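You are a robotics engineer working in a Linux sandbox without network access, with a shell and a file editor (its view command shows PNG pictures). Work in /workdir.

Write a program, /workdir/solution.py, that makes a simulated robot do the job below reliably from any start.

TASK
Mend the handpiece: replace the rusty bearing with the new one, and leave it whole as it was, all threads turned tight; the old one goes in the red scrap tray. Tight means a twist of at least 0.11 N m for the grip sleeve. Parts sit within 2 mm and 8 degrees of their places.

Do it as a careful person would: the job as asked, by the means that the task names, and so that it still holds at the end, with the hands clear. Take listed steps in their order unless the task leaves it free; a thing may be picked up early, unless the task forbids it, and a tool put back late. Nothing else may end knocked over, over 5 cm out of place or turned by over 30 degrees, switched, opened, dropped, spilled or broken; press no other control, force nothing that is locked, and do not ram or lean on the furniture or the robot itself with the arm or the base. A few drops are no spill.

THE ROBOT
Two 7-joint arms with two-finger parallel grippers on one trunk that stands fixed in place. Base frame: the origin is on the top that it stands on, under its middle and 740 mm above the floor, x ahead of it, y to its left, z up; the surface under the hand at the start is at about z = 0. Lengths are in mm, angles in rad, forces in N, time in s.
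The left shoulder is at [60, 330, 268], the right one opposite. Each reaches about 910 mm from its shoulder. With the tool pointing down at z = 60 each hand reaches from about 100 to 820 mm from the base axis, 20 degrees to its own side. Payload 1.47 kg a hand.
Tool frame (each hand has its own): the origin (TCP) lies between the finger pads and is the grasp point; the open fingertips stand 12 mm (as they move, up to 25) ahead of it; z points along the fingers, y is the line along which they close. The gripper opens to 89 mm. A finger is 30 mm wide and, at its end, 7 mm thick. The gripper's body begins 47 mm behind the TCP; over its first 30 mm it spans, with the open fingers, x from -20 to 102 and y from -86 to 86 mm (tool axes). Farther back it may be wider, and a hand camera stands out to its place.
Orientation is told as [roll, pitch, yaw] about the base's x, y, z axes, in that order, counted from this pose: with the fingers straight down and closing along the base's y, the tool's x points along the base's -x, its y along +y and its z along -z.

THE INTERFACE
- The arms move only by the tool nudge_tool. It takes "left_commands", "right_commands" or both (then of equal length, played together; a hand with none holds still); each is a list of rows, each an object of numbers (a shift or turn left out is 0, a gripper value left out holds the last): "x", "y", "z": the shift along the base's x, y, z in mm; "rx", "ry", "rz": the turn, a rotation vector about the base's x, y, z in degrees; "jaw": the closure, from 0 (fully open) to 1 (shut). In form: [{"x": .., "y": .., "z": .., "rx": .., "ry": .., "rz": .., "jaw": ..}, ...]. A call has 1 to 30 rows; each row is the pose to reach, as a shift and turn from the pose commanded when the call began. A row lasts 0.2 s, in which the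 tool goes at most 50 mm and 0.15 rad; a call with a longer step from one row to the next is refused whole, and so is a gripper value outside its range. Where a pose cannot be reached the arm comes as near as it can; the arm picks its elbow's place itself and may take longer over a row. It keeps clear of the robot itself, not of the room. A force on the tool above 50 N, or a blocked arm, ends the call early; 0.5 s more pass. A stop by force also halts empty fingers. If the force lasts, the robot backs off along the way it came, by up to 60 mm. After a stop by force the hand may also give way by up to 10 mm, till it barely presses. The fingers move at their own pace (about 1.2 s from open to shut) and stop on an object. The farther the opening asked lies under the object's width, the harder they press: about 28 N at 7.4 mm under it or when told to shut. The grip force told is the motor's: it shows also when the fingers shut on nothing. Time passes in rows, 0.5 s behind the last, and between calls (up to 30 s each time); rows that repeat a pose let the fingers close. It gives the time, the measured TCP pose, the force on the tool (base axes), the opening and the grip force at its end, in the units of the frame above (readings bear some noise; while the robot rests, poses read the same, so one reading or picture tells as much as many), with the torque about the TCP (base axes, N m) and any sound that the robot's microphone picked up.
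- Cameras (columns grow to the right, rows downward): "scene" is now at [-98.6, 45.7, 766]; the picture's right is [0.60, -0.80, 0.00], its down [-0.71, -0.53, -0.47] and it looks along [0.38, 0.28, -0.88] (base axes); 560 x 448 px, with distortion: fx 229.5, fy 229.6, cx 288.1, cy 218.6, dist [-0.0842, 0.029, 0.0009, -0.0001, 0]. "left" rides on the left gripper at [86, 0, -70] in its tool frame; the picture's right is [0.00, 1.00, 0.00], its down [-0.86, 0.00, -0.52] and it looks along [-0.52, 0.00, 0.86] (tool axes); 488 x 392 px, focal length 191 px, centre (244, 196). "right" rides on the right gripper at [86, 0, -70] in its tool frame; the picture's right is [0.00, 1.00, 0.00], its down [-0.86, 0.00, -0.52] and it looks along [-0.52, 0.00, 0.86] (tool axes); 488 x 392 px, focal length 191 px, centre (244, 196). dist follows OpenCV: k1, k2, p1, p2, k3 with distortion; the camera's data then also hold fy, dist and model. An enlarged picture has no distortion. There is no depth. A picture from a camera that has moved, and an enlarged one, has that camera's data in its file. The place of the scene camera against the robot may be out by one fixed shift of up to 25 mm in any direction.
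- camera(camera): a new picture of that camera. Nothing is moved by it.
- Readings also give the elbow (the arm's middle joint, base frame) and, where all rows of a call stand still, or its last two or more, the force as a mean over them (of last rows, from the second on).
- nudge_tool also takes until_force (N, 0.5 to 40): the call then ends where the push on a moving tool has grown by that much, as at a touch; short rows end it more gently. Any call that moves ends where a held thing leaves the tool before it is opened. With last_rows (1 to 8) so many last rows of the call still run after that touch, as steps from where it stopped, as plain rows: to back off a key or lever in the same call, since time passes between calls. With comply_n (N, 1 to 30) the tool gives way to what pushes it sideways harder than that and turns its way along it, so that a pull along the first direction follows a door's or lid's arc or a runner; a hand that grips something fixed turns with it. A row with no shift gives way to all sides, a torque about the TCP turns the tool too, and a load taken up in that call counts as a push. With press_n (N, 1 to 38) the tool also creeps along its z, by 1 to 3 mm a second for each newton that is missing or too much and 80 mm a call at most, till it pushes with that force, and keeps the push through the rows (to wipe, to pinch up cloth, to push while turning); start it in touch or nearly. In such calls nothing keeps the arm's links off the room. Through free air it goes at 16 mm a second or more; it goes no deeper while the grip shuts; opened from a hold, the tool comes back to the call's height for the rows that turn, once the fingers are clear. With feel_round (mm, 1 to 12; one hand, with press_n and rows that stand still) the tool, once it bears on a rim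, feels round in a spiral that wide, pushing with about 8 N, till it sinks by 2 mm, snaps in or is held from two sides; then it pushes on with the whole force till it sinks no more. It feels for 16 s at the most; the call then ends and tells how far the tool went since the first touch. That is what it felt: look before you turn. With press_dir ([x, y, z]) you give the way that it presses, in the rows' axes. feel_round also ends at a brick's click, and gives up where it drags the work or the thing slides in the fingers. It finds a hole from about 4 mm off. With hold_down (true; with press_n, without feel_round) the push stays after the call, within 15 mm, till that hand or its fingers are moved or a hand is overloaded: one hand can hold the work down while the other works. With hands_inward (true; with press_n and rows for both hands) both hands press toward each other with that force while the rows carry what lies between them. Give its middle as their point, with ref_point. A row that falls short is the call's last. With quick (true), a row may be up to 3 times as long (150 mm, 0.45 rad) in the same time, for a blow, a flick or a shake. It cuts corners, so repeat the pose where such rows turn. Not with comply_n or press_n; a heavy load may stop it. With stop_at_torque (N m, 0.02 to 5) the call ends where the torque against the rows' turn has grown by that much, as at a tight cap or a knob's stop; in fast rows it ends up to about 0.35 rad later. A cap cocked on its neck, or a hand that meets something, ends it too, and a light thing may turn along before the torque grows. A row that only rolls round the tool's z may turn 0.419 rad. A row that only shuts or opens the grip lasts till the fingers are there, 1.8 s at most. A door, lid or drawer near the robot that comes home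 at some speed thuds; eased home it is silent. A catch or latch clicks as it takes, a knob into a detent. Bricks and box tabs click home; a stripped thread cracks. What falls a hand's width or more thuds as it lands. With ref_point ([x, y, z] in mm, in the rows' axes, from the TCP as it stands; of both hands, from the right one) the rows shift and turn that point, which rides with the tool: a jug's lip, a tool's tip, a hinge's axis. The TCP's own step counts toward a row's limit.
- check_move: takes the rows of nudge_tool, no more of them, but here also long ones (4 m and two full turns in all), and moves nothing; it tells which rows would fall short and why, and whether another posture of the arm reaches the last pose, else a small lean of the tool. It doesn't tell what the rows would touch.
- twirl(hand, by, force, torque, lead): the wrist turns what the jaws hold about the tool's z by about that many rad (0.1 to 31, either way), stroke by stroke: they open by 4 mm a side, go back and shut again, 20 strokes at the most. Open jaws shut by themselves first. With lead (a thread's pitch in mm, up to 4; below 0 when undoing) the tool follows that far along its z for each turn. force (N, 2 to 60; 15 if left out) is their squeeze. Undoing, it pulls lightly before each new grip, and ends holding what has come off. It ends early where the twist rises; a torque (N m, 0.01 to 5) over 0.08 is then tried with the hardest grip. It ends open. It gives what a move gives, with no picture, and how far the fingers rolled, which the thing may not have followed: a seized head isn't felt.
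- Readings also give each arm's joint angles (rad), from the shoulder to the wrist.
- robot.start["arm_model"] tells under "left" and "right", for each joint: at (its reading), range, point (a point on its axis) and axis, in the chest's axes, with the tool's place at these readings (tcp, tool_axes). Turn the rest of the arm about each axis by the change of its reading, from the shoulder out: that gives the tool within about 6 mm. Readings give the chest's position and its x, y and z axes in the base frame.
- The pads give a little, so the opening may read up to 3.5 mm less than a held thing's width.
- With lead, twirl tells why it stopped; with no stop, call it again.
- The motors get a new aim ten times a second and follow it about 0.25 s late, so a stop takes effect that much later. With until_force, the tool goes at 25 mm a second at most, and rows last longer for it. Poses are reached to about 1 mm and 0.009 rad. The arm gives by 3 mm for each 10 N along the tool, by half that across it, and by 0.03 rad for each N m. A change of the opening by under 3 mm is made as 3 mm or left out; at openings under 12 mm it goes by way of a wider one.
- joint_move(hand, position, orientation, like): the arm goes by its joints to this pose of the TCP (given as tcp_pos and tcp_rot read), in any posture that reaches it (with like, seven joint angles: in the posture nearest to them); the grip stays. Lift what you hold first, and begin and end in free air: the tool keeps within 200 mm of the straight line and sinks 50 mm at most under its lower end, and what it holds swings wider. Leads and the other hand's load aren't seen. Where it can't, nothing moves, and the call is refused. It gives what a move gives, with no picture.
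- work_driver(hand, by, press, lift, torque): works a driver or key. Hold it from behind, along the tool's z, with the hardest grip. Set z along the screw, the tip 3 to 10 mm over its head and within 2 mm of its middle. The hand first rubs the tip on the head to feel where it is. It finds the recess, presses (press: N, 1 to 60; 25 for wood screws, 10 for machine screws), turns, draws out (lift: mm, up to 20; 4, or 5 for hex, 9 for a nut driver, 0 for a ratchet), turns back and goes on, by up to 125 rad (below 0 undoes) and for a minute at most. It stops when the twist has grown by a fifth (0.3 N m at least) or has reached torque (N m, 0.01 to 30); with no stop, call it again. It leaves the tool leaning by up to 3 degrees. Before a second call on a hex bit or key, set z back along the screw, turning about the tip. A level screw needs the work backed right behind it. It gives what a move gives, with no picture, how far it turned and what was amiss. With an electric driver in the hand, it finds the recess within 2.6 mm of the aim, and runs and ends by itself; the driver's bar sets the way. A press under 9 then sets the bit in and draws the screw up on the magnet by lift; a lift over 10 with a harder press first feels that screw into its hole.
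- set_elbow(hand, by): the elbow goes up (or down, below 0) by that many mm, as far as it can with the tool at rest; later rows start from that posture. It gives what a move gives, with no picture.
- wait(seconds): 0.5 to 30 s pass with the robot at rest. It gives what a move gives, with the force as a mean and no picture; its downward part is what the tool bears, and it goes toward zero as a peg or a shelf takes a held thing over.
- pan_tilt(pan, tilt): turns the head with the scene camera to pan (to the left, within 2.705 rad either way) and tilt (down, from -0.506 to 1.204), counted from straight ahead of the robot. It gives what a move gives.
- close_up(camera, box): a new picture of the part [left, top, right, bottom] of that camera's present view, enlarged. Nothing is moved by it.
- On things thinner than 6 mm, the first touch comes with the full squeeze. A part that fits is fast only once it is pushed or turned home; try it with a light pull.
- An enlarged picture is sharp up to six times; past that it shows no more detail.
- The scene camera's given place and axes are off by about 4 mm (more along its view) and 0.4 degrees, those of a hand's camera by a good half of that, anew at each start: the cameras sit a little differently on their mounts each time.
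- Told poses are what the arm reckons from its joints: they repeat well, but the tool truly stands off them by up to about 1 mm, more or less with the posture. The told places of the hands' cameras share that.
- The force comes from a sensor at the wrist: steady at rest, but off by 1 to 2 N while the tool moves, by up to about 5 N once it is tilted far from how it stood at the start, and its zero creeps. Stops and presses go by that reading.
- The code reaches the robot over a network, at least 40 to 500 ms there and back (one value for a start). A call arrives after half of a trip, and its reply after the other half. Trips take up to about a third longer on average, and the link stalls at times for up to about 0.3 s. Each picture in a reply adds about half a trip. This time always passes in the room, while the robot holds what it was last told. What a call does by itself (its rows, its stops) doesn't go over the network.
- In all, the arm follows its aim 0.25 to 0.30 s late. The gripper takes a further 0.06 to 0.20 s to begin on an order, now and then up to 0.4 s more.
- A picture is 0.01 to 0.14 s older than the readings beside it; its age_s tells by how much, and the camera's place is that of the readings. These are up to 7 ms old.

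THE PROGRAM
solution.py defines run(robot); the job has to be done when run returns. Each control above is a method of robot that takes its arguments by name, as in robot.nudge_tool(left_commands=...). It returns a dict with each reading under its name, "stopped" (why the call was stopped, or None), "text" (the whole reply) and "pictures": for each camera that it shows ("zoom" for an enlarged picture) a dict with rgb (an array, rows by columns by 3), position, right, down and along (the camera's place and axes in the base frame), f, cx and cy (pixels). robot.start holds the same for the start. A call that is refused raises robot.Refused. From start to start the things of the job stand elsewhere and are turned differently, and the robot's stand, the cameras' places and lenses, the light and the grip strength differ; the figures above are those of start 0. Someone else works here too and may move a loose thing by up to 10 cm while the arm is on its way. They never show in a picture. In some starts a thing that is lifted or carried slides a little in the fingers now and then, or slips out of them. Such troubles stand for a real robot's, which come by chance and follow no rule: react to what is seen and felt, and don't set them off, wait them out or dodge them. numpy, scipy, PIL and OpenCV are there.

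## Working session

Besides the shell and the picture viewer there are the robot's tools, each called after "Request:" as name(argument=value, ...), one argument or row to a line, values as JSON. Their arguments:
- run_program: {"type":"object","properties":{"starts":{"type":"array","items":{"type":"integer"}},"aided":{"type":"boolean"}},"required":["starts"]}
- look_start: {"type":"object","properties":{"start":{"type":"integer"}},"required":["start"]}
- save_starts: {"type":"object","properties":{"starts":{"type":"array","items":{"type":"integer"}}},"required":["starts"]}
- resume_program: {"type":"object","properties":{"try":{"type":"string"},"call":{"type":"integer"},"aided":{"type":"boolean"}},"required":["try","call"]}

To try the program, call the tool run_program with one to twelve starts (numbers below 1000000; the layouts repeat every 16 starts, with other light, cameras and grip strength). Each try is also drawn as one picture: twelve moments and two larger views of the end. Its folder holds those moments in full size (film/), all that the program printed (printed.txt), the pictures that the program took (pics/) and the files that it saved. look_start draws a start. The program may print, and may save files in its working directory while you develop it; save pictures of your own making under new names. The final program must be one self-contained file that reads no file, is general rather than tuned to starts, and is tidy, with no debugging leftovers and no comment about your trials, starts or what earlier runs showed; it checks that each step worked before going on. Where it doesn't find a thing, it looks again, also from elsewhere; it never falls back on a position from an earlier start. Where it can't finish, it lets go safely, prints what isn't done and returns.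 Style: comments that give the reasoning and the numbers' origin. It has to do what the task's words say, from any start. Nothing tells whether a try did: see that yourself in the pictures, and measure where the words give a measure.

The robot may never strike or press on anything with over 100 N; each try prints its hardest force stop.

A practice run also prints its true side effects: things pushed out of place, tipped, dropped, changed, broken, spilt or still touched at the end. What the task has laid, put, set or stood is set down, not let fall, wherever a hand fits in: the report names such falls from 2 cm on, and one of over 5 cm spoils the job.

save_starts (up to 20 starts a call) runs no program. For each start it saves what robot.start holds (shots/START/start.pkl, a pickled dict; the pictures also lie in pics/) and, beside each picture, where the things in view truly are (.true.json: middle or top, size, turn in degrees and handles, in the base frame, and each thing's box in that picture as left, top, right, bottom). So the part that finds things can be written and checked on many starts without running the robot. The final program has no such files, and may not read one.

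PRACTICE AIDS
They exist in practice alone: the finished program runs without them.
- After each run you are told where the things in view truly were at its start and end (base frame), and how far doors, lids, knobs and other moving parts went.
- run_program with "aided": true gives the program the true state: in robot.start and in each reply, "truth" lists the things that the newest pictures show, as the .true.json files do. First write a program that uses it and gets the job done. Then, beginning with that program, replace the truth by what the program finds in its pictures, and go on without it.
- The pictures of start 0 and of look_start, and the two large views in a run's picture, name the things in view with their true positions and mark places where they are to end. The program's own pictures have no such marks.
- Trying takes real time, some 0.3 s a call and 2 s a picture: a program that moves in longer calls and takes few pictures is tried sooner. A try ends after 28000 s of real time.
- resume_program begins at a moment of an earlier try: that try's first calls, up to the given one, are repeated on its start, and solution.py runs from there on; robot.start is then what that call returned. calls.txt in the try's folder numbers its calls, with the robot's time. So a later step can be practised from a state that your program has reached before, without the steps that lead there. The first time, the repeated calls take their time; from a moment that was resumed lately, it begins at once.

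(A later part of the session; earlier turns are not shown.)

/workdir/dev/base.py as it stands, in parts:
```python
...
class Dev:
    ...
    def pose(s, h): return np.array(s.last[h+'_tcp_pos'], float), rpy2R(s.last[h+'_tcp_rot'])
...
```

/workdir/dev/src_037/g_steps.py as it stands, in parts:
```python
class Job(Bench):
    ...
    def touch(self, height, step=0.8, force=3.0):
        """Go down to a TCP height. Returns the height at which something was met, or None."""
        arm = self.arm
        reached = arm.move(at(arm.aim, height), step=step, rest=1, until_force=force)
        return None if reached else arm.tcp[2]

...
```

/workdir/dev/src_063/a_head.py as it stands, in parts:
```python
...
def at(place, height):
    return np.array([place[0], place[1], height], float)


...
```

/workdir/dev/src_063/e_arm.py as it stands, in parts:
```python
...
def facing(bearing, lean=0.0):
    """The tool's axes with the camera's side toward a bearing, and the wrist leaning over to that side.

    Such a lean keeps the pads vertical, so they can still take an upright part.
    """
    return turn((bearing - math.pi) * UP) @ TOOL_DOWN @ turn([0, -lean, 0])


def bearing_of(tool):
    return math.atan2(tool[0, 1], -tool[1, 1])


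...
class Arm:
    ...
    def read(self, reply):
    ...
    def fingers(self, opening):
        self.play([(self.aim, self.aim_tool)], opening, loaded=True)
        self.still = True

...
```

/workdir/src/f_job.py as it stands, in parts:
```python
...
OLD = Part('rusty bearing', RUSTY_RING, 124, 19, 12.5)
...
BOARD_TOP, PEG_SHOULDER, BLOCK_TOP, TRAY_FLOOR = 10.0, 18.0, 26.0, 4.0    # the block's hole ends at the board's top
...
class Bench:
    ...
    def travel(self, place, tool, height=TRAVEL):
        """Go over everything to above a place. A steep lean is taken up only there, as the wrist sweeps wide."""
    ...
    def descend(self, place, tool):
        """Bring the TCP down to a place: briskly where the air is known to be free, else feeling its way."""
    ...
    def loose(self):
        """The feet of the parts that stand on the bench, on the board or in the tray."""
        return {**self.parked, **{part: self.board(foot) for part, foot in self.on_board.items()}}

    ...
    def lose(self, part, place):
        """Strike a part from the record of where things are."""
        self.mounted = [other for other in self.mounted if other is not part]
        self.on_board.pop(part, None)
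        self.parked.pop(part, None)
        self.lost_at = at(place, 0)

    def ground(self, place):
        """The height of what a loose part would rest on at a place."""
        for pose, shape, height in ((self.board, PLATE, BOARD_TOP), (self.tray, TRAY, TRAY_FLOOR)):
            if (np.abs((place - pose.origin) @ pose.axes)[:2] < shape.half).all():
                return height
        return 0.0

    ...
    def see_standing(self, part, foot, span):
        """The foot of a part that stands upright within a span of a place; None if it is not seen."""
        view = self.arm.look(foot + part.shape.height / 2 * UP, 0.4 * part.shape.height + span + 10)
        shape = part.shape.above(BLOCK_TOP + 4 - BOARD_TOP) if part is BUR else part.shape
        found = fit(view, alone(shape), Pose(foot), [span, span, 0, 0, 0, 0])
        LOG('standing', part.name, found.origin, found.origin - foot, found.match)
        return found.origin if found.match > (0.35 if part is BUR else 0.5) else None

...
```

```bash
cd /workdir && sed -n 1,345p src/g_steps.py
```

```text
class Job(Bench):
    def __init__(self, robot):
        super().__init__(robot)
        self.held = None                # the part in the fingers,
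        self.in_hand = None             # and its pose in the tool's frame
        self.laying = None              # if it was picked up fallen: the lean at which to lay it down
        self.unloaded = np.zeros(3)     # the force reading with nothing touched
        self.tray_tries = 2             # tries left to lift the old bearing if it falls into the tray

    # ---- small moves ----

    def ease(self, shift, limit, wring=0.0, strokes=60):
        """Push down or pull up by `shift`, with about `limit` at most. Returns whether it got there.

        A load along the tool bends the arm sideways too, which would jam the part: so give way.
        Wringing to and fro about the part's axis turns most of the friction away from the push.
        """
        arm, way = self.arm, math.copysign(1, shift)
        goal, straight, heights = arm.tcp[2] + shift, arm.aim_tool, []
        trace = []  #DEV
        pivot = self.in_hand.origin if self.held else TCP
        wring *= math.cos(lean_of(straight))    # a level hand would swing the whole arm about
        for stroke in itertools.count():
            load, to_go = arm.force - self.unloaded, way * (goal - arm.tcp[2])
            spare = limit + way * load[2]
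            heights.append(way * arm.tcp[2])
            trace.append('%.1f:%.1f(%.0f)' % (arm.tcp[2], load[2], np.hypot(*load[:2])))  #DEV
            done = to_go < 0.3 or (stroke > 0 and (arm.heard('pop') or arm.heard('snap')))
            if done or stroke == strokes or (stroke > 2 and spare < 3 and heights[-1] - heights[-4] < 0.5):
                break
            # The arm gives by 0.3 mm a newton along the tool and by half of that across it.
            step = np.clip(0.3 * spare, -1, 3.0 if wring and limit > 12 else 1.2)
            aside = 0.12 * load[:2] * (np.hypot(*load[:2]) > 1)
            arm.move(arm.aim + arm.aim_tool @ pivot + np.r_[aside, way * step],
                     turn(wring * (-1) ** stroke * UP) @ straight, pivot, step=1.5, rest=2, loaded=True)
        LOG('ease', wring, ' '.join(trace))
        if wring:
            arm.move(arm.aim + arm.aim_tool @ pivot + [0.12, 0.12, 0.25] * load, straight, pivot, rest=1, loaded=True)
        return done

    def take(self, part, foot, tool, lead=None):
        """Go down or up along a part that stands upright with its foot at a place, and grip it."""
        arm = self.arm
        if arm.opening < part.width + 10:
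            arm.fingers(part.width + 14)
        # However the tool leans, the middle of the pads comes to the same place on the part.
        goal = foot + ((lead or part.lead) - PADS[2]) * UP - tool @ PADS
        if np.linalg.norm(turn_vector(tool @ arm.aim_tool.T)) > 0.5:
            arm.swing(at(goal, arm.aim[2]), tool)
        arm.settle(at(goal, max(arm.aim[2], goal[2])), tool)
        if arm.aim[2] > goal[2] + 0.5 and self.touch(goal[2], step=4, force=6) is not None:
            raise self.barring('the fingers met something on the way to the %s' % part.name)
        self.grip(part, foot, UP)

    def grip(self, part, foot, axis, allowed=2.0):
        """Shut the fingers on a part, given its foot, the direction of its axis, and how far its width may be off."""
        arm = self.arm
        self.unloaded = arm.force.copy()
        arm.fingers(0)
        width = arm.opening
        if abs(width - part.width) > allowed:
            arm.fingers(max(width, part.width) + 14)
            raise self.barring('the fingers closed to %.1f mm on the %s' % (width, part.name))
        # The pads centre the part along y, and square it.
        x, _, z = axis @ arm.aim_tool
        self.in_hand = Pose((foot - arm.tcp) @ arm.tool * [1, 0, 1], facing(0, math.atan2(-x, -z)).T)
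        self.held, self.laying, arm.holding = part, None, width

    def release(self):
        self.arm.fingers(self.held.width + 14)
        self.held, self.arm.holding = None, 0.0

    def note_drop(self):
        """If the held part has left the fingers, it counts as lost from where the hand is."""
        if self.held and self.arm.emptied():
            self.lose(self.held, self.arm.tcp)
            self.held, self.arm.holding = None, 0.0

    def held_lean(self):
        """The tool's lean at which the held part is upright."""
        return lean_of(self.in_hand.axes.T)

    def held_pose(self):
        return Pose(self.foot(), self.arm.tool @ self.in_hand.axes)

    def note_held(self, pose):
        arm = self.arm
        self.in_hand = Pose((pose.origin - arm.tcp) @ arm.tool, arm.tool.T @ pose.axes)

    def see_held(self):
        """Measure how far the held part has slid down in the fingers since it was gripped."""
        part = self.held
        view = self.arm.look(self.held_pose()(part.shape.height / 2 * UP), 0.45 * part.shape.height + 13)
        pose = self.held_pose()
        was = self.in_hand.origin  #DEV
        if part is BUR:
            # The pads' edges look like its shank, so go by the blue band, on the side that faces the camera.
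            slides = np.arange(-8, 22, 0.25)
            blue = view.blueness(pose(np.outer(BAND - slides, UP)) + TIP.radius * unit(at(view.eye - pose.origin, 0)))
            blue = np.convolve(blue - np.median(blue), np.hanning(9) / 4, 'same')
            slide = slides[blue.argmax()]
            LOG('band', slide, blue.max())
            # Deep between the pads the band may be too dark to show. Up to 2 mm come of how the bur leaned.
            if blue.max() > 0.3 and abs(slide) > 2.2:
                self.note_held(Pose(pose(-slide * UP), pose.axes))
        else:
            pads = min(part.lead - 15, part.shape.height / 2 + 20) * UP
            span = 12 if part.long else 9    # from 4 mm up to as far down as it can go without falling
            guess = Pose(pose(pads - (span - 4) * UP), pose.axes)
            found = fit(view, [(part.shape, -pads)], guess, [0, 0.6, span, 0.015, 0, 0])
            if found.match > 0.35:
                self.note_held(Pose(found(-pads), pose.axes))
        LOG('held', part.name, self.in_hand.origin, 1.0 if part is BUR else found.match, 'was', was)

    def straighten(self, tool):
        """The bur swivels in the fingers on its round head, and more so when it is pushed aslant.
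        Look where its tip is, and return the tool's axes that hold it upright."""
        # Its bright steel mirrors the bench, so hold it where the dark sleeve is behind it.
        sight, behind = tool @ (self.arm.lens - self.in_hand.origin), at(self.axis, SLEEVE.seat + 26)
        self.carry_to(behind + sight * (SPINDLE_TOP + 15 - behind[2]) / sight[2], tool)
        view = self.arm.look(self.foot(), 10)
        pose = self.held_pose()
        found = fit(view, alone(TIP), pose, [4, 4, 0, 0, 0, 0])
        LOG('tip', (found.origin - pose.origin) @ pose.axes, found.match)
        if found.match > 0.65:
            shift = (found.origin - pose.origin) @ pose.axes
            self.note_held(pose.moved(np.r_[shift, np.cross(shift, UP) / HEAD]))
        return turn(np.cross(tool @ self.in_hand.axes[:, 2], UP)) @ tool

    def carry_over(self, place, tool):
        """Carry the held part to above a place, just so high that it clears the spindle even if it slides."""
        clear = SPINDLE_TOP + (24 if self.held.long else 15)
        self.travel(place, tool, clear + max(FINGERTIP, -(tool @ self.in_hand.origin)[2]))

    def carry_to(self, foot, tool):
        self.arm.settle(foot, tool, self.in_hand.origin, step=4, until_force=6)

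    def foot(self):
        return self.arm.tcp + self.arm.tool @ self.in_hand.origin

    def lower(self, height, **options):
        """Lower the held part's foot to a height. Returns the foot's height at a touch, or None."""
        met = self.touch(self.arm.tcp[2] + height - self.foot()[2], **options)
        return None if met is None else self.foot()[2]

    def enter(self):
        """Wring the held part, which touches the spindle's top, 3 mm farther. Returns whether it goes."""
        if self.held is not NEW:
            return self.ease(-3, 8, wring=0.4)
        # A bearing is a tight fit from the start. Caught by the chamfers, it sinks about 2 mm in two strokes.
        # If it does not, it stands on the rim, and more strokes would roll it off.
        return self.ease(-1.2, 15, wring=0.4, strokes=2) and self.ease(-2, 15, wring=0.4)

    def feel_in(self, mouth, tool, pitch):
        """Lower the held part 5 mm into or over a mouth. From its rim, look anew and try again a little aside."""
        spindle = mouth[2] == SPINDLE_TOP
        # A miss may swivel the bur, so it gets a second try in the middle.
        for x, y in [(0, 0)] * (2 if self.held is BUR else 1) + ASIDE:
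            if self.held is BUR and spindle and lean_of(tool) > -STEEP:
                tool = self.straighten(tool)
            aside = turn(bearing_of(tool) * UP) @ [pitch * x, pitch * y, 0]
            self.carry_to(mouth + aside + 5 * UP, tool)
            self.unloaded = self.arm.force.copy()
            met = self.lower(mouth[2] - 5, step=0.6)
            LOG('entry', self.held.name, aside, met)
            if met is None or (spindle and self.enter()):
                return
            if self.held is BUR:    # it creeps up in the fingers with each push, and the rim tells how far
                self.note_held(Pose(at(self.foot(), mouth[2]), self.held_pose().axes))
            self.arm.move(self.arm.aim + 16 * UP, step=8, loaded=True)
            self.see_held()
        raise Trouble('the %s does not find its way in' % self.held.name)

    # ---- at the handpiece ----

    def work_tool(self, lean=0.0):
        return self.stance(at(self.axis, 120), lean=lean)

    def stroke_tool(self, way):
        """The tool's axes at the start of a stroke on the sleeve, 1 to screw it down and -1 to undo it.
        The camera sweeps the side that faces away from the arm's base."""
        return facing(self.arm.polar(self.axis)[0] + way * STROKE / 2)

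    def come_to_handpiece(self, part, lean=0.0):
        """Bring the open hand over the handpiece, and look where that stands."""
        self.travel(self.axis, self.work_tool(lean))
        self.arm.fingers(part.width + 14)
        self.arm.move(at(self.axis, 222), rest=1)
        self.see_axis()

    def see_on_spindle(self, part):
        """The height of a part's foot on the spindle, or None; it may be anywhere above its seat."""
        return self.see_height(part, part.seat - 2, SPINDLE_TOP if part in (OLD, NEW) else part.seat + 16)

    def find_on_spindle(self, part):
        foot = self.see_on_spindle(part)
        if foot is None:
            self.lose(part, self.axis)
            raise Trouble('the %s is not seen on the handpiece' % part.name)
        return foot

    def take_off(self, part):
        arm = self.arm
        # The bur is gripped with the lean that the arm will need to reach its block.
        lean = lean_of(self.stance(self.board(HOMES[BUR]) + BUR.lead * UP)) if part is BUR else 0.0
        self.come_to_handpiece(part, lean)
        tool, foot = self.work_tool(lean), self.find_on_spindle(part)
        if abs(foot - part.seat) < part.slack + 0.2:
            foot = part.seat
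        if part is SLEEVE:
            self.unscrew(foot)
        elif part is CAP:
            self.free_cap(foot, tool)
        else:
            self.take(part, at(self.axis, self.wring_up(foot, tool) if part is OLD else foot), tool)
        clear = SPINDLE_TOP + 3
        while self.foot()[2] < clear - 1:
            if part is OLD:
                moved = self.ease(clear - self.foot()[2], 15, wring=0.6)
            else:
                moved = self.ease(1.5, 10) or self.ease(2.5, 15, wring=0.4)
                if moved and abs(arm.force[2] - self.unloaded[2]) < 2.5:
                    arm.move(arm.aim + max(clear - self.foot()[2], 0) * UP, step=3, rest=1, until_force=4)
            if not moved:
                self.release()
                raise Trouble('the %s does not come off' % part.name)
        self.mounted.remove(part)
        arm.move(arm.aim + 12 * UP)

    def wring_up(self, foot, tool):
        """Work the old bearing up near the spindle's top. It creeps in the pads, so grip deep and anew."""
        for _ in range(6):
            if foot > SPINDLE_TOP - 10:
                break
            self.take(OLD, at(self.axis, foot), tool, 18)
            self.ease(min(SPINDLE_TOP - 6 - foot, 17), 17, wring=0.6)
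            self.release()
            foot = self.see_height(OLD, foot - 1, SPINDLE_TOP) or foot
        return foot

    def free_cap(self, foot, tool):
        """Pull the cap out of its snap fit, and end holding it.

        The pads slip at about 18 N. A cap that sits tighter is lifted by the sleeve, which ends 1 mm
        under it and rises by 1 mm a turn; after 2.3 turns the cap can't snap back.
        """
        arm = self.arm
        for strokes in (5, 1, 0):
            self.take(CAP, at(self.axis, foot), tool)
            self.ease(1.2, 26)
            pull = self.unloaded[2] - arm.force[2]
            if pull < 7:
                return
            arm.move(arm.aim - 0.3 * pull * UP, step=2, rest=1, loaded=True)
            self.release()
            arm.fingers(SLEEVE.width + 14)
            sleeve = self.see_height(SLEEVE, SLEEVE.seat - 2, SLEEVE.seat + 5) or SLEEVE.seat
            for _ in range(strokes):
                self.take(SLEEVE, at(self.axis, sleeve), self.stroke_tool(-1))
                sleeve += STROKE / (2 * math.pi)
                arm.swing(arm.aim + STROKE / (2 * math.pi) * UP, self.stroke_tool(1), loaded=True)
                self.release()
            arm.swing(at(self.axis, CAP.seat + CAP.lead + 4), tool)
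            foot = self.see_height(CAP, CAP.seat - 1, CAP.seat + 8) or CAP.seat + 1
        raise Trouble('the dust cap does not come off')

    def twirl(self, way, **options):
        """One stroke on the sleeve. Returns what the robot tells of it."""
        arm = self.arm
        if np.linalg.norm(turn_vector(self.stroke_tool(way) @ arm.tool.T)) > 0.3:
            if arm.opening < SLEEVE.width + 5:
                arm.fingers(SLEEVE.width + 12)
            arm.swing(at(self.axis, arm.aim[2]), self.stroke_tool(way))
        return arm.do('twirl', by=way * STROKE, force=30 if way < 0 else 20, lead=way, **options)['text']

    def unscrew(self, foot):
        """Undo the sleeve's thread of three turns, and end holding it."""
        self.take(SLEEVE, at(self.axis, foot), self.stroke_tool(-1))
        if foot > SLEEVE.seat + 2:    # it may be off its thread already
            if self.ease(2.5, 6):
                return
            self.release()
            self.take(SLEEVE, at(self.axis, foot), self.stroke_tool(-1))
        if not any('come off' in self.twirl(-1) for _ in range(10)):
            self.release()
            raise Trouble('the grip sleeve does not come off its thread')
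        self.in_hand.origin[0] = 0

    def put_on(self, part):
        """Thread the held part over the spindle's top, or the bur into it, and let it go there."""
        tool = self.work_tool(self.held_lean())
        self.carry_over(self.axis, tool)
        self.see_held()
        self.carry_to(at(self.axis, SPINDLE_TOP + 15), tool)
        if self.held_lean() > -STEEP:    # from a level hand, the part hides the spindle
            self.see_axis()
        self.feel_in(at(self.axis, SPINDLE_TOP), tool, 1.0)    # the chamfers catch a part that is up to 0.9 mm off
        self.push_down(part)
        if part is BUR and not -3 < self.foot()[2] - BUR.seat < 4:    # only in the spindle does it bottom there
            raise Trouble('the bur has gone beside the spindle')
        self.release()
        self.mounted.append(part)

    def push_down(self, part):
        """Take the held part down the spindle as far as it goes by the grip alone."""
        goal = part.seat + part.rests
        if part is NEW:
            # A leaning hand only starts the bearing; it is wrung home with an upright one.
            self.ease(-3 if self.held_lean() > 0.02 else goal - 1 - self.foot()[2], 17, wring=0.6)
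        while part is not NEW and self.foot()[2] > goal + 1:
            if self.foot()[2] < goal + 6 or self.lower(goal + 4, step=2.5, force=4) is None:
                self.lower(goal - 1.5, step=0.6)
            if self.foot()[2] > goal + 1 and not self.ease(-min(self.foot()[2] - goal, 4), 10, wring=0.3):
                break
        if part is BUR:    # till it bottoms in the spindle
            self.ease(min(goal - 5 - self.foot()[2], -1), 8)
        LOG('down', part.name, self.foot()[2])

    def seat(self, part):
        """See that a part on the spindle is down on its seat, and make it fast there."""
        if apart(self.arm.aim, self.axis) > 12 or self.arm.aim[2] > 230:
            self.come_to_handpiece(part)
        for _ in range(5):
            foot = self.find_on_spindle(part)
            if foot < part.seat + part.rests + part.slack:
                break
            self.take(part, at(self.axis, foot), self.work_tool())
            self.push_down(part)
            self.release()
        else:
            raise Trouble('the %s does not go down to its seat' % part.name)
        if part is SLEEVE:
            self.screw(foot)
        if part is CAP:
            self.snap_on()

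    def screw(self, foot):
        """Screw the sleeve down and tight, and measure the twist that it then holds."""
        arm = self.arm
        self.take(SLEEVE, at(self.axis, foot), self.stroke_tool(1))
        for _ in range(11):
            if 'torque asked' in self.twirl(1, torque=0.16):
                break
        self.release()
        foot = self.see_height(SLEEVE, SLEEVE.seat - 2, SLEEVE.seat + 6)
```

```bash
cd /workdir && sed -n 346,690p src/g_steps.py
```

```text
        if foot is None or foot > SLEEVE.seat + 1:
            raise Trouble('the grip sleeve is not down on its thread')
        # The twist grows by about 1 N m a radian. Aim well over the 0.11 N m asked, short of the 0.2 it came with.
        zero, twist = arm.twist, 0.0
        trace = []  #DEV
        self.take(SLEEVE, at(self.axis, SLEEVE.seat), facing(bearing_of(arm.aim_tool)))
        for _ in range(40):
            arm.move(arm.aim, turn(-0.005 * UP) @ arm.aim_tool, rest=2, loaded=True)
            twist = max(twist, arm.twist - zero)
            trace.append('%.3f:%.2f' % (bearing_of(arm.tool), arm.twist - zero))  #DEV
            if twist > 0.155:
                break
        LOG('twist', ' '.join(trace))
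        self.release()
        if twist < 0.135:
            raise Trouble('the grip sleeve is not tight')

    def snap_on(self):
        """Press the cap home with the shut fingertips: that takes more than the pads can hold."""
        arm, tool = self.arm, self.work_tool()
        above = at(self.axis, SPINDLE_TOP + 8 + FINGERTIP)
        arm.move(above, tool)
        arm.fingers(0)
        arm.settle(above)
        self.unloaded = arm.force.copy()
        self.touch(SPINDLE_TOP + FINGERTIP - 2, step=1.0)
        self.ease(-4, 42)
        snapped = arm.heard('snap')
        LOG('pressed', arm.tcp[2] - SPINDLE_TOP - FINGERTIP, snapped)
        arm.move(above, step=3, loaded=True)
        arm.fingers(CAP.width + 14)
        if not snapped:    # it may have been home already: try it with a light pull
            self.take(CAP, at(self.axis, CAP.seat), tool)
            loose = self.ease(1.5, 4.5)
            self.lower(CAP.seat, step=0.6)
            self.release()
            if loose:
                raise Trouble('the dust cap does not snap home')

    # ---- on the bench, the board and the tray ----

    def set_down(self, place, tool):
        """Lower the held part onto the ground at a place, and let it go."""
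        part = self.held
        self.descend(place + 30 * UP - tool @ self.in_hand.origin, tool)
        if self.laying is None:
            self.see_held()
        self.carry_to(at(place, max(self.foot()[2] - 8, place[2] + 12)), tool)
        # Wherever the part sits in the fingers, the ground is met when the fingertips get there at the latest.
        # This is the foot's height then; a bearing is held above the fingertips, so they touch first.
        on_tips = place[2] + self.foot()[2] - (self.arm.tcp + HAND @ tool.T)[:, 2].min()
        met = self.lower(on_tips - 6, step=1.0)
        LOG('set down', part.name, met, place[2], on_tips)
        if met is None or met > max(place[2], on_tips) + 8:
            raise Trouble('the %s did not meet its ground' % part.name)
        if met < on_tips + 1.5:    # so that the fingertips don't scrape as they open
            self.arm.move(self.arm.aim + 1.0 * UP)
        self.release()
        self.parked[part] = place

    def park(self, spot, tool):
        """Put the held part on a spot of the bench."""
        self.carry_over(spot, tool)
        try:
            self.set_down(spot, tool)
        except Trouble:
            self.avoid(spot)
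            raise

    def park_bur(self):
        """Stand the held bur in the block on the board."""
        place, tool = self.go_over('board', BUR_BLOCK, BOARD_TOP + BUR.lead, self.held_lean())
        goal = at(place, BOARD_TOP + BUR.lead)
        if self.room(goal, tool, self.obstacles(goal)) < -8 and lean_of(self.stance(goal)) > lean_of(tool) + 0.02:
            self.put_on(BUR)
            raise Trouble('the bur needs another grip to reach its block')
        self.see_held()
        self.descend(at(place, BLOCK_TOP + 15) - tool @ self.in_hand.origin, tool)
        place = self.see_block()(BUR_BLOCK)
        self.see_held()
        self.feel_in(at(place, BLOCK_TOP), tool, 2.0)    # the funnel catches a tip that is up to 1.6 mm off
        met = self.lower(BOARD_TOP - 7, step=1.0)
        LOG('bur in block', met)
        if met is None or met > BOARD_TOP + 6:
            raise Trouble('the bur did not go into its block')
        self.release()
        self.on_board[BUR] = HOMES[BUR]

    def scrap(self):
        """Lay the held bearing into the tray, and see that it lies there."""
        place, tool = self.go_over('tray', np.zeros(3), TRAY_FLOOR + FINGERTIP)
        self.set_down(at(place, TRAY_FLOOR), tool)
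        self.tray_tries = 0
        self.arm.move(self.arm.aim + 30 * UP, rest=1)
        if self.see_standing(OLD, at(place, TRAY_FLOOR), 14) is None:
            self.lose(OLD, place)

    def put_away(self):
        part = self.held
        if part is OLD:
            self.scrap()
        elif part and self.laying is not None:
            self.in_hand.origin[0] = 0    # it is not the foot that goes on the spot, but what the pads hold
            self.park(*self.choose_spot(part, self.laying, across=True))
            self.lose(part, self.parked[part])
        elif part is BUR:
            self.park_bur()
        elif part:
            self.park(*self.choose_spot(part, self.held_lean()))

    def come_to_part(self, part):
        """Bring the open hand close over a part on the board or on the bench.

        Returns the tool's axes for gripping it, and its foot, or None if it is no longer there.
        """
        arm = self.arm
        if part in self.on_board:
            offset = self.on_board[part]
            place, tool = self.go_over('board', offset, offset[2] + part.lead)
        else:
            place = self.parked[part]
            self.travel(place, self.stance(place + part.lead * UP))
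            if self.see_standing(part, place, 7) is None:
                return None, None
            gaps = self.see_around(place).gaps([(*place[:2], part.shape.radius + 3, place[2] + part.shape.height)])
            tool = self.stance(place + part.lead * UP, bearing_of(arm.aim_tool), gaps=gaps)
            self.travel(place, tool)
        arm.fingers(part.width + 14)
        self.descend(place + (part.shape.height + 20) * UP - tool @ PADS, tool)
        foot = self.see_standing(part, place, 7)
        if part is BUR and foot is not None:    # the block tells its place better than its thin shank does
            foot = self.see_block()(HOMES[BUR])
        return tool, foot

    def fetch(self, part):
        """Pick up a part that stands on the board or on the bench."""
        arm = self.arm
        tool, foot = self.come_to_part(part)
        self.lose(part, self.loose()[part])
        if foot is None:    # it may only be hidden from this side
            raise self.barring('the %s is not seen where it was' % part.name)
        lowest = FINGERTIP + 15 * abs(tool[2, 0])    # the fingertips' lowest corner stays just off the ground
        self.take(part, foot, tool, max(part.lead, self.ground(foot) + 0.6 + lowest - foot[2]))
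        arm.move(arm.aim + 26 * UP, step=3, until_force=8)

    # ---- parts that have slipped from the fingers, or have been moved ----

    def square_to_wall(self, place):
        """The two rolls of the wrist that close the fingers along the tray's wall, if that stands beside a place."""
        def outside():
            return np.abs((place - self.tray.origin) @ self.tray.axes)[:2] - TRAY.half

        if outside().max() < 30:
            view = self.arm.look(at(self.tray.origin, TRAY.height), 70)
            found = fit(view, alone(TRAY), self.tray, [10, 10, 0, 0, 0, 0.2])
            LOG('tray fit', found.origin, math.degrees(math.atan2(found.axes[1, 0], found.axes[0, 0])), found.match)
            self.tray = found if found.match > 0.3 else self.tray
        if not -25 < outside().max() < 20:
            return []
        x, y, _ = self.tray.axes[:, outside().argmax()]
        return [wrap(math.atan2(side * y, side * x) - self.arm.polar(place)[0]) for side in (1, -1)]

    def plan_grip(self, part, pose):
        """How to take a loose part: the TCP's place, the tool's axes, and whether nothing else lies close to it."""
        axis, half, radius = pose.axes[:, 2], part.shape.height / 2, part.shape.radius
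        handle = pose(part.handle * UP)
        place = at(handle, self.ground(handle) + FINGERTIP)
        spine = pose(np.outer(np.linspace(-half, half, 12), UP))
        self.rise()
        gaps = self.see_around(place).gaps([(x, y, radius + 1, z + radius) for x, y, z in spine])
        lonely = gaps(spine).min() > radius + 10
        # Beside a wall a ring can be taken in one way only: with the fingers' edges along the wall.
        # The wrist rolls 2.95 rad either way at most.
        choices = [(roll, 80) for roll in self.square_to_wall(place) if abs(roll) < 2.95 and not part.long]
        if abs(axis[2]) > 0.9:
            choices += [(roll, -2 * abs(roll)) for roll in np.linspace(-2.3, 2.3, 31)]
            return place, self.best_tool(place, choices, gaps=gaps), lonely
        # With its top toward the camera a part can be stood up, and a plain ring either way round.
        # Any other grip serves to bring it into the open.
        for step in range(32):
            askew = step * math.pi / 16
            roll = wrap(math.atan2(axis[1], axis[0]) + askew - self.arm.polar(place)[0])
            if step == 0 or (step == 16 and part in (COLLAR, OLD, NEW)):
                choices.append((np.clip(roll, -2.95, 2.95), 45))
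            elif abs(roll) < 2.6 and (abs(math.sin(askew)) < 0.6 or not part.long):
                choices.append((roll, -15 * abs(math.sin(askew))))
        return place, self.best_tool(place, choices, gaps=gaps), lonely

    def take_fallen(self, part, pose, place, tool):
        """Pinch a part with the fingertips just off the ground."""
        arm, axis, lean = self.arm, pose.axes[:, 2], lean_of(tool)
        opening = part.width + 9 + (26 if part.long else 5) * abs(axis @ tool[:, 1])
        low = place[2] - FINGERTIP - (tool @ [15, 0, FINGERTIP])[2]    # the TCP's height when they touch
        # It is held near the fingertips' lowest corner: now if the hand leans, else when it is tipped over.
        # If a finger lands on something, try farther along; but the top 4 mm of a ring are enough to take it by.
        enough = low + max(4, 0 if part.long else 2 * (pose.origin[2] - self.ground(place)) - 4)
        for shift in (8, 11) if lean > 0.1 else (0, -8, 8) if part.long else (-8, 0, 8, -11, 11):
            start = place - tool @ [shift, 0, FINGERTIP - 4]
            self.travel(start, tool)
            arm.fingers(opening)
            self.descend(at(start, low + 35), tool)
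            met = self.touch(low + 4, step=3, force=4) or self.touch(low - 6)
            if met is not None and met < enough:
                break
        else:
            raise self.barring('the fingers do not come down beside the %s' % part.name)
        LOG('tips', arm.tcp[2] - low, 'shift', shift)
        # The fingertips come forward by about 1 mm as they shut from the sleeve's width.
        arm.move(arm.aim + (1.8 if part is SLEEVE else 0.8) * UP, rest=1)
        empty = arm.load()
        self.grip(part, pose(-part.shape.height / 2 * UP), axis, 2.0 if part.long else 8.5)    # a ring may be askew
        self.laying = lean
        arm.move(arm.aim + 14 * UP, step=3, rest=1, until_force=8)
        if self.ground(place) == BOARD_TOP and arm.load() > empty + 0.4:    # the board weighs 0.7 N
            self.touch(arm.aim[2] - 16)
            self.release()
            raise self.barring('the fingers caught a peg with the %s' % part.name)
        arm.move(arm.aim + 12 * UP, step=3, until_force=8)

    def recover(self, part):
        """Find a lost part and get it upright again: on the spindle, on the board or on the bench."""
        self.arm.look()  #DEV
        if apart(self.lost_at, self.axis) < 30:
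            self.come_to_handpiece(part)
            if self.see_on_spindle(part) is not None:
                self.mounted.append(part)
                return
        if part in HOMES and apart(self.lost_at, self.board(HOMES[part])) < 30:
            self.on_board[part] = HOMES[part]
            if self.come_to_part(part)[1] is not None:
                return
            del self.on_board[part]
        for moves in range(9):
            pose = self.search_for(part, self.lost_at)
            axis, ground, self.lost_at = pose.axes[:, 2], self.ground(pose.origin), at(pose.origin, 0)
            if SLEEVE in self.parked and apart(self.parked[SLEEVE], pose.origin) < 40:    # too tall to work beside
                self.avoid(pose.origin)
                self.fetch(SLEEVE)
                self.put_away()
                continue
            place, tool, lonely = self.plan_grip(part, pose)
            in_the_open, stands, plumb = lonely or moves > 0, axis[2] > 0.9, lean_of(tool) < 0.1
            if part is OLD:    # even if it has fallen into the tray, it is better lifted and set down
                done = ground == TRAY_FLOOR and self.tray_tries <= 0
                self.tray_tries -= ground == TRAY_FLOOR
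            else:
                done = stands and (part.long or (in_the_open and plumb))
            if done:
                self.parked[part] = at(pose.origin, ground)
                return
            self.take_fallen(part, pose, place, tool)
            squared, ahead = abs(self.arm.holding - part.width) < 1, axis @ tool[:, 0]
            LOG('fallen', part.name, 'lonely', lonely, 'plumb', plumb, 'squared', squared, 'ahead', ahead)
            if part.long and in_the_open and ahead > 0.9:    # it stands best on the spindle; a level hand reaches that
                self.put_on(part)
                self.rise()
                return
            if plumb and squared and not (part.long or stands) and (part is not CAP or ahead > -0.3):
                self.laying = TIP_OVER
            self.put_away()
            if not self.lost(part):
                return
        raise Trouble('the %s could not be stood up' % part.name)

    # ---- the order of work ----

    def remove(self, part):
        self.put_away()
        if self.lost(part):
            self.recover(part)
        if part in self.mounted and part in (CAP, SLEEVE, COLLAR):
            spot, tool = self.choose_spot(part)
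            self.take_off(part)
            self.park(spot, tool)
        elif part in self.mounted:
            self.take_off(part)
        self.put_away()
        if self.lost(part):
            raise Trouble('the %s is not where it was put' % part.name)

    def install(self, part):
        self.put_away()    # a part that would not go on is set down for a fresh grip
        if self.lost(part):
            self.recover(part)
        if part not in self.mounted:
            self.fetch(part)
            self.put_on(part)
        self.seat(part)

    def persist(self, step, *arguments):
        """Do a step; after a trouble, get clear and do it again from what is then found."""
        for attempts_left in range(5, -1, -1):
            LOG('==== step', step.__name__, *[a.name for a in arguments], attempts_left)
            try:
                return step(*arguments)
            except Trouble as trouble:
                LOG('TROUBLE', trouble)
                self.note_drop()
                self.arm.look()  #DEV
                if self.held in self.mounted:
                    self.release()
                if not attempts_left or not self.arm:
                    raise
                self.rise()

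    def let_go(self):
        """Lower what could not be put away till it rests on something, and open the fingers."""
        if self.held:
            spot = self.free_spot(self.held)
            self.travel(spot, self.stance(at(spot, self.held.lead)))
            self.touch(FINGERTIP - 2, step=4, force=4)
            self.release()

    def get_clear(self):
        """Put down what is still held, and take the hand up and away."""
        for step in (self.put_away, self.let_go, self.rise, lambda: self.rise(400)):
            try:
                step()
            except Trouble as trouble:
                print('While getting clear:', trouble)
                self.note_drop()

    def work(self):
        steps = [('find the handpiece, the parts board and the scrap tray', self.survey),
                 ('measure the camera', self.measure_camera)]
        steps += [('take off the ' + part.name, self.remove, part) for part in (BUR, CAP, SLEEVE, COLLAR, OLD)]
        steps += [('fit the ' + part.name, self.install, part) for part in (NEW, COLLAR, SLEEVE, CAP, BUR)]
        steps = RESUME(self, steps)  #DEV
        try:
            while steps:
                KEEP(self, steps)  #DEV
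                self.persist(*steps[0][1:])
                steps.pop(0)
            print('Done: the new bearing is in, the handpiece is whole and tight, the old bearing is in the tray.')
        except Trouble as trouble:
            print('Stopped: %s. Not done: %s.' % (trouble, '; '.join(step[0] for step in steps)))
        if self.arm:
            self.get_clear()
```

```bash
cd /workdir && diff dev/src_063/g_steps.py src/g_steps.py; diff dev/src_063/f_job.py src/f_job.py; cat dev/wall.py; cat /tmp/spots.py; cat dev/from.sh
```

```text
12c12
<     def ease(self, shift, limit, wring=0.0):
---
>     def ease(self, shift, limit, wring=0.0, strokes=60):
23c23
<         for stroke in range(60):
---
>         for stroke in itertools.count():
29c29
<             if done or (stroke > 2 and spare < 3 and heights[-1] - heights[-4] < 0.5):
---
>             if done or stroke == strokes or (stroke > 2 and spare < 3 and heights[-1] - heights[-4] < 0.5):
146,149c146,159
<     def feel_in(self, mouth, tool, pitch, eased):
<         """Lower the held part 5 mm into or over a mouth. From its rim, look anew and try again, then a little aside."""
<         for radius, angle in [(0, 0)] * 2 + [(1, k * 1.05) for k in range(6)] + [(2, k * 0.63) for k in range(10)]:
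<             if self.held is BUR and mouth[2] == SPINDLE_TOP and lean_of(tool) > -STEEP:
---
>     def enter(self):
>         """Wring the held part, which touches the spindle's top, 3 mm farther. Returns whether it goes."""
>         if self.held is not NEW:
>             return self.ease(-3, 8, wring=0.4)
>         # A bearing is a tight fit from the start. Caught by the chamfers, it sinks about 2 mm in two strokes.
>         # If it does not, it stands on the rim, and more strokes would roll it off.
>         return self.ease(-1.2, 15, wring=0.4, strokes=2) and self.ease(-2, 15, wring=0.4)
> 
>     def feel_in(self, mouth, tool, pitch):
>         """Lower the held part 5 mm into or over a mouth. From its rim, look anew and try again a little aside."""
>         spindle = mouth[2] == SPINDLE_TOP
>         # A miss may swivel the bur, so it gets a second try in the middle.
>         for x, y in [(0, 0)] * (2 if self.held is BUR else 1) + ASIDE:
>             if self.held is BUR and spindle and lean_of(tool) > -STEEP:
151c161
<             aside = pitch * radius * toward(bearing_of(tool) + angle)
---
>             aside = turn(bearing_of(tool) * UP) @ [pitch * x, pitch * y, 0]
156c166
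<             if met is None or (eased and self.ease(-3, eased, wring=0.4)):
---
>             if met is None or (spindle and self.enter()):
287,288c297
<         # The chamfers catch a part that is up to 0.9 mm off. A bearing is a tight fit from the start.
<         self.feel_in(at(self.axis, SPINDLE_TOP), tool, 1.0, 15 if part is NEW else 8)
---
>         self.feel_in(at(self.axis, SPINDLE_TOP), tool, 1.0)    # the chamfers catch a part that is up to 0.9 mm off
417c426
<         self.feel_in(at(place, BLOCK_TOP), tool, 2.0, 0)    # the funnel catches a tip that is up to 1.6 mm off
---
>         self.feel_in(at(place, BLOCK_TOP), tool, 2.0)    # the funnel catches a tip that is up to 1.6 mm off
483a493,507
>     def square_to_wall(self, place):
>         """The two rolls of the wrist that close the fingers along the tray's wall, if that stands beside a place."""
>         def outside():
>             return np.abs((place - self.tray.origin) @ self.tray.axes)[:2] - TRAY.half
> 
>         if outside().max() < 30:
>             view = self.arm.look(at(self.tray.origin, TRAY.height), 70)
>             found = fit(view, alone(TRAY), self.tray, [10, 10, 0, 0, 0, 0.2])
>             LOG('tray fit', found.origin, math.degrees(math.atan2(found.axes[1, 0], found.axes[0, 0])), found.match)
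>             self.tray = found if found.match > 0.3 else self.tray
>         if not -25 < outside().max() < 20:
>             return []
>         x, y, _ = self.tray.axes[:, outside().argmax()]
>         return [wrap(math.atan2(side * y, side * x) - self.arm.polar(place)[0]) for side in (1, -1)]
> 
492a517,519
>         # Beside a wall a ring can be taken in one way only: with the fingers' edges along the wall.
>         # The wrist rolls 2.95 rad either way at most.
>         choices = [(roll, 80) for roll in self.square_to_wall(place) if abs(roll) < 2.95 and not part.long]
494c521,522
<             return place, self.stance(place, gaps=gaps), lonely
---
>             choices += [(roll, -2 * abs(roll)) for roll in np.linspace(-2.3, 2.3, 31)]
>             return place, self.best_tool(place, choices, gaps=gaps), lonely
496,497c524
<         # Any other grip serves to bring it into the open. The wrist rolls 2.95 rad either way at most.
<         choices = []
---
>         # Any other grip serves to bring it into the open.
513,514c540,542
<         # If a finger lands on something, try farther along.
<         for shift in (8, 11) if lean > 0.1 else (0, -8, 8) if part.long else (-8, 0, 8):
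---
>         # If a finger lands on something, try farther along; but the top 4 mm of a ring are enough to take it by.
>         enough = low + max(4, 0 if part.long else 2 * (pose.origin[2] - self.ground(place)) - 4)
>         for shift in (8, 11) if lean > 0.1 else (0, -8, 8) if part.long else (-8, 0, 8, -11, 11):
519c547,548
<             if self.touch(low + 4, step=3, force=4) is None and self.touch(low - 6) is not None:
---
>             met = self.touch(low + 4, step=3, force=4) or self.touch(low - 6)
>             if met is not None and met < enough:
50a51,54
> # Steps to try after a miss, toward the camera and across. A picture tells the first less well, so they come first.
> ASIDE = sorted(((x, y) for x in range(-2, 3) for y in range(-2, 3) if 0 < x * x + y * y < 6),
>                key=lambda step: step[0] ** 2 + 2 * step[1] ** 2)
> 
def _work(self):
    for u, v in _SPOTS:
        LOG('CYCLE', u, v)
        self.fetch(NEW)
        self.go_over('tray', np.zeros(3), TRAY_FLOOR + FINGERTIP); self.square_to_wall(self.tray.origin)
        place = self.tray(np.array([u, v, 0.0]))
        side = self.tray.axes[:, 0 if abs(u) - 45 > abs(v) - 35 else 1]
        az = self.arm.polar(place)[0]
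        roll = min((wrap(math.atan2(s * side[1], s * side[0]) - az) for s in (1, -1)), key=abs)
        tool = facing(az + roll, self.held_lean())
        self.carry_over(place, tool)
        self.arm.move(at(place, 48) - tool @ self.in_hand.origin * [1, 1, 0], tool, step=10, rest=2)
        self.release(); self.rise(); self.lose(NEW, place)
        self.arm.look(); LOG('DROPPED', _truth.get('new bearing'))
        try: self.persist(self.recover, NEW)
        except Trouble as t: print('failed', u, v, t); break
        print('ok', u, v, _truth.get('new bearing'))
    self.get_clear()
Job.work = _work
_SPOTS = [(0, 24), (54, 5), (-33, 0), (10, -44), (28, -22)]
#!/bin/sh
# from.sh RUN NN [extra]: build solution.py to resume at state NN of RUN; prints the call number
cd /workdir; r=$1; n=$2; shift 2; echo "_FROM='/workdir/runs/$r/state_$n.pkl'" > /tmp/from.py; dev/build.sh /tmp/from.py "$@"; grep "#### state ${n#0} " runs/$r/log.txt
```

```bash
cd /workdir && grep -v "^  l t" runs/074_start93/log.txt | sed -n 60,220p | cut -c1-200
```

```text
view 17
speck [436.0, 146.0, 0.0] [435.88, 146.37, 2.5] 0.71
view 18
view 19
view 20
view 21
stance [436.04, 146.79, 25.0] -2.3 0.0 -4.6 8.07 7.89
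CYCLE 54 5
stance [436.04, 146.79, 19.0] -2.3 0.0 -4.6 7.89 7.89
view 22
standing new bearing [435.58, 146.77, 0.0] [-0.46, -0.02, 0.0] 0.81
view 23
stance [436.04, 146.79, 19.0] -2.3 0.0 -0.0 6.31 7.89
view 24
standing new bearing [435.56, 146.69, 0.0] [-0.48, -0.09, 0.0] 0.9
   TRUE new bearing [436, 147, 29] tilt 0
stance [351.95, 202.26, 29.0] -0.15 0.0 -0.31 11.02 11.02
   TRUE new bearing [435, 147, 215] tilt 0
   TRUE new bearing [351, 202, 215] tilt 0
view 25
tray again [349.95, 202.26, 0.0] 0.85
view 26
tray fit [353.42, 199.65, 0.0] 47.11 0.81
view 27
DROPPED ((351.0, 202.0, 215.0), 0)
==== step recover new bearing 5
view 28
view 29
view 30
speck [414.51, 136.61, 0.0] [414.46, 137.5, 2.5] 0.42
view 31
speck [388.51, 264.61, 0.0] [389.3, 265.37, 2.5] 0.74
view 32
view 33
view 34
stance [406.0, 292.0, 36.0] -0.61 0.0 -1.23 18.0 18.0
view 35
standing grip sleeve [406.91, 292.32, 0.0] [0.91, 0.32, 0.0] 0.9
view 36
stance [406.0, 292.0, 36.0] 0.77 0.0 -2.76 20.37 17.83
view 37
standing grip sleeve [406.64, 292.79, 0.0] [0.64, 0.79, 0.0] 0.85
spot cost 297.12 [212.0, 104.0]
stance [212.0, 104.0, 36.0] 0.0 -0.0 -0.0 30.0 30
   TURN {'centre': [212.0, 103.0, 234.0], 'size': [25.0, 24.0, 64.0], 'yaw': -144.0, 'tilt': 1, 'foot_top_z': [202.0, 266.0]}
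   TRUE grip sleeve [212, 103, 234] tilt 1
view 38
stance [212.0, 104.0, 36.0] -0.31 -0.0 -0.61 59.2 30
   TURN {'centre': [212.0, 104.0, 217.0], 'size': [25.0, 24.0, 64.0], 'yaw': -162.0, 'tilt': 0, 'foot_top_z': [185.0, 249.0]}
   TRUE grip sleeve [212, 104, 217] tilt 0
   TRUE grip sleeve [212, 104, 106] tilt 0
   TRUE grip sleeve [212, 104, 62] tilt 0
view 39
held grip sleeve [0.19, -0.12, 36.47] 0.81 was [0.19, 0.0, 35.6]
   TRUE grip sleeve [212, 104, 53] tilt 0
   TRUE grip sleeve [212, 104, 32] tilt 0
set down grip sleeve -0.77 0.0 -11.46
view 40
view 41
speck [390.0, 266.0, 0.0] [389.33, 265.74, 2.5] 0.89
view 42
view 43
view 44
view 45
view 46
tray fit [352.91, 204.36, 0.0] 47.3 0.82
stance [389.28, 266.22, 25.0] 1.07 0.0 -2.15 0.16 7.78
CYCLE -33 0
stance [389.28, 266.22, 19.0] 1.07 0.0 -2.15 5.88 5.88
view 47
standing new bearing [389.45, 266.55, 0.0] [0.17, 0.34, 0.0] 0.89
view 48
stance [389.28, 266.22, 19.0] 1.23 0.0 -0.31 -1.86 5.63
view 49
standing new bearing [389.53, 266.62, 0.0] [0.25, 0.41, 0.0] 0.88
   TRUE new bearing [389, 266, 3] tilt 180
   TRUE new bearing [389, 266, 28] tilt 180
stance [352.91, 204.36, 29.0] -0.15 0.0 -0.31 10.97 10.97
   TRUE new bearing [389, 266, 215] tilt 180
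   TRUE new bearing [353, 204, 215] tilt 180
view 50
tray again [348.91, 202.36, 0.0] 0.84
view 51
tray fit [353.15, 199.36, 0.0] 47.18 0.75
   TRUE new bearing [343, 161, 7] tilt 0
view 52
DROPPED ((343.0, 161.0, 7.0), 0)
==== step recover new bearing 5
view 53
view 54
view 55
speck [412.72, 137.16, 0.0] [412.71, 137.25, 6.5] 0.53
view 56
speck [350.72, 165.16, 0.0] [362.08, 167.13, 10.5] 0.85
view 57
view 58
view 59
view 60
view 61
view 62
view 63
view 64
speck [340.72, 171.16, 0.0] [342.26, 162.38, 6.5] 0.57
view 65
speck [388.72, 207.16, 0.0] [391.6, 218.3, 10.5] 0.83
view 66
view 67
view 68
view 69
view 70
view 71
view 72
view 73
tray fit [351.51, 201.37, 0.0] 47.16 0.86
stance [342.67, 161.32, 29.0] -1.78 0.0 80 -54.47 -5.46
   TRUE scrap [352, 200, 4] tilt None; red scrap tray [352, 200, 10] tilt 0
   TRUE new bearing [343, 160, 7] tilt 0
   TRUE new bearing [344, 160, 7] tilt 0
   TRUE new bearing [344, 159, 7] tilt 0; scrap [353, 199, 4] tilt None; red scrap tray [353, 199, 10] tilt 0
TROUBLE the fingers do not come down beside the new bearing
view 74
==== step recover new bearing 4
view 75
view 76
view 77
speck [414.67, 137.32, 0.0] [413.08, 137.45, 6.5] 0.53
view 78
speck [354.67, 235.32, 0.0] [349.66, 240.62, 10.5] 0.52
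view 79
speck [346.67, 167.32, 0.0] [343.73, 159.19, 6.5] 0.8
view 80
view 81
view 82
view 83
view 84
tray fit [352.84, 199.53, 0.0] 46.81 0.87
stance [344.03, 159.43, 29.0] 1.36 0.0 80 -44.1 -3.26
   TRUE new bearing [345, 159, 7] tilt 0
   TRUE scrap [354, 199, 4] tilt None; red scrap tray [354, 199, 10] tilt 0
TROUBLE the fingers do not come down beside the new bearing
view 85
==== step recover new bearing 3
view 86
view 87
view 88
speck [414.03, 137.43, 0.0] [413.03, 137.61, 6.5] 0.54
view 89
speck [356.03, 235.43, 0.0] [350.76, 236.55, 10.5] 0.54
view 90
speck [348.03, 165.43, 0.0] [344.91, 158.38, 6.5] 0.8
view 91
view 92
view 93
view 94
view 95
tray fit [354.33, 199.04, 0.0] 46.83 0.86
stance [345.07, 158.79, 29.0] -1.78 0.0 80 -85.89 -2.09
   TRUE new bearing [345, 158, 7] tilt 0; scrap [354, 198, 4] tilt None; red scrap tray [354, 198, 10] tilt 0
   TRUE new bearing [346, 158, 7] tilt 0; scrap [355, 198, 4] tilt None; red scrap tray [355, 198, 10] tilt 0
TROUBLE the fingers do not come down beside the new bearing
view 96
```

```bash
cd /workdir && cat > /tmp/e.py <<'EOF'
p='/workdir/src/g_steps.py'
s=open(p).read()
def rep(a,b):
    global s
    assert s.count(a)==1,(s.count(a),a)
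    s=s.replace(a,b)
rep("""        # If a finger lands on something, try farther along; but the top 4 mm of a ring are enough to take it by.
        enough = low + max(4, 0 if part.long else 2 * (pose.origin[2] - self.ground(place)) - 4)
""","""        # If a finger would take a neighbour along, or lands on something, try farther along.
""")
rep("""            self.travel(start, tool)
            arm.fingers(opening)
            self.descend(at(start, low + 35), tool)
            met = self.touch(low + 4, step=3, force=4) or self.touch(low - 6)
            if met is not None and met < enough:
                break
""","""            self.travel(start, tool)
            if self.in_sweep(place - tool @ [shift, 0, 0], tool, opening):
                continue
            arm.fingers(opening)
            self.descend(at(start, low + 35), tool)
            if self.touch(low + 4, step=3, force=4) is None and self.touch(low - 6) is not None:
                break
""")
rep('''    def take_fallen(self, part, pose, place, tool):
''','''    def in_sweep(self, pads, tool, opening):
        """Whether a known part stands where the fingers, 30 mm wide and 7 mm thick, would shut on a place."""
        level, half = facing(bearing_of(tool))[:2, :2], np.array([15, opening / 2 + 7])
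        return any(np.linalg.norm(np.maximum(np.abs((foot - pads)[:2] @ level) - half, 0)) < other.shape.radius + 1
                   for other, foot in self.loose().items())

    def take_fallen(self, part, pose, place, tool):
''')
rep("""        if self.see_standing(OLD, at(place, TRAY_FLOOR), 14) is None:
            self.lose(OLD, place)
""","""        self.parked[OLD] = self.see_standing(OLD, at(place, TRAY_FLOOR), 14)
        if self.parked[OLD] is None:
            self.lose(OLD, place)
""")
open(p,'w').write(s)
EOF
./py /tmp/e.py
echo "_SPOTS = [(0, 24), (-22, -6), (10, -44), (20, 14)]" > /tmp/spots.py
cat dev/build.sh; dev/from.sh 059_start93 05 /tmp/spots.py dev/wall.py; cat src/e_arm.py | sed -n 1,60p
```

```text
#!/bin/sh
# build.sh [extra files]: solution.py = src + dev hooks + extra
cd /workdir; cat src/[a-z]_*.py dev/footer.py "$@" dev/tail.py > solution.py; python3 -m pyflakes solution.py 2>/dev/null | grep -v redefin; python3 -m py_compile solution.py
#### state 5 call 437 fit the new bearing
# ------------------------------------------------------------------------------------------------
# Moving: one arm, with its hand and its camera.
# ------------------------------------------------------------------------------------------------

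TOOL_DOWN = np.diag([-1.0, 1.0, -1.0])    # the tool's axes at roll, pitch and yaw 0
FULL_OPENING = 88.7
TCP = np.zeros(3)


def facing(bearing, lean=0.0):
    """The tool's axes with the camera's side toward a bearing, and the wrist leaning over to that side.

    Such a lean keeps the pads vertical, so they can still take an upright part.
    """
    return turn((bearing - math.pi) * UP) @ TOOL_DOWN @ turn([0, -lean, 0])


def bearing_of(tool):
    return math.atan2(tool[0, 1], -tool[1, 1])


def lean_of(tool):
    return math.atan2(-tool[2, 0], -tool[2, 2])


class Arm:
    def __init__(self, robot, side):
        self.robot, self.side = robot, side
        self.sign = 1 if side == 'left' else -1
        self.shoulder = np.array(robot.start['arm_model'][side]['point'][0]) + robot.start['chest position']
        self.mount = np.zeros(6)    # the camera's mounting error: shift and turn in the tool's axes
        self.holding = 0.0          # the width of what the fingers hold
        self.spare = 6.0            # how far to keep from the limits of reach; it grows when one is met
        self.read(robot.start)
        self.forget_aim()
        picture = robot.start['pictures'][side]
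        self.frame, self.focal = np.array(np.shape(picture['rgb'])[1::-1], float), picture['f']
        self.lens = (picture['position'] - self.tcp) @ self.tool
        self.lens_axes = self.tool.T @ np.array([picture['right'], picture['down'], picture['along']]).T

    def call(self, control, **arguments):
        try:
            return getattr(self.robot, control)(**arguments)
        except self.robot.Refused as refusal:
            raise Trouble('%s was refused: %s' % (control, refusal)) from None

    def read(self, reply):
        self.reply = reply
        self.tcp = np.array(reply[self.side + '_tcp_pos'], float)
        self.tool = Rotation.from_euler('xyz', reply[self.side + '_tcp_rot']).as_matrix() @ TOOL_DOWN
        self.force = np.array(reply[self.side + '_force'], float)
        self.opening = reply[self.side + '_opening']
        self.joints = reply[self.side + '_joint angles']
        self.twist = reply[self.side + '_wrist_torque'][2]
        self.still = False
        return reply

    def heard(self, sound):
        return sound in str(self.reply.get('heard'))
```

Request:
resume_program(
  try="059_start93",
  call=437,
  aided=true,
)

```text
start 93: the program ran to its end; ended at 1471 s after 240 calls; force stops 0; side effects: none; picture: runs/075_start93/film.png
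truly, at the start (base frame, mm): trimming bur middle [265.0, 222.0, 169.0], turned -90.0 degrees; grip sleeve middle [265.0, 222.0, 118.0], turned -90.0 degrees; dust cap middle [265.0, 222.0, 156.0], turned -90.0 degrees; scrap top [351.0, 201.0, 4.0], turned -133.0 degrees; parts board middle [310.0, 336.0, 13.0], turned -105.0 degrees; yellow lower cast middle [249.0, -7.0, 17.0], turned -90.0 degrees; red scrap tray middle [351.0, 201.0, 10.0], turned -133.0 degrees
truly, at the end (base frame, mm): new bearing middle [338.0, 216.0, 7.0], turned -70.0 degrees; brass collar middle [390.0, 36.0, 4.0], turned -122.0 degrees; trimming bur middle [330.0, 333.0, 36.0], turned -65.0 degrees; grip sleeve middle [406.0, 292.0, 32.0], turned -51.0 degrees; dust cap middle [393.0, 96.0, 5.0], turned 159.0 degrees; rusty bearing middle [353.0, 198.0, 7.0], turned -107.0 degrees; scrap top [354.0, 200.0, 4.0], turned -133.0 degrees; red scrap tray middle [354.0, 200.0, 10.0], turned -133.0 degrees; handpiece leaflet middle [584.0, 222.0, 133.0], turned -90.0 degrees; parts board middle [310.0, 337.0, 13.0], turned -104.0 degrees
failed 0 24 the fingers do not come down beside the new bearing
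```

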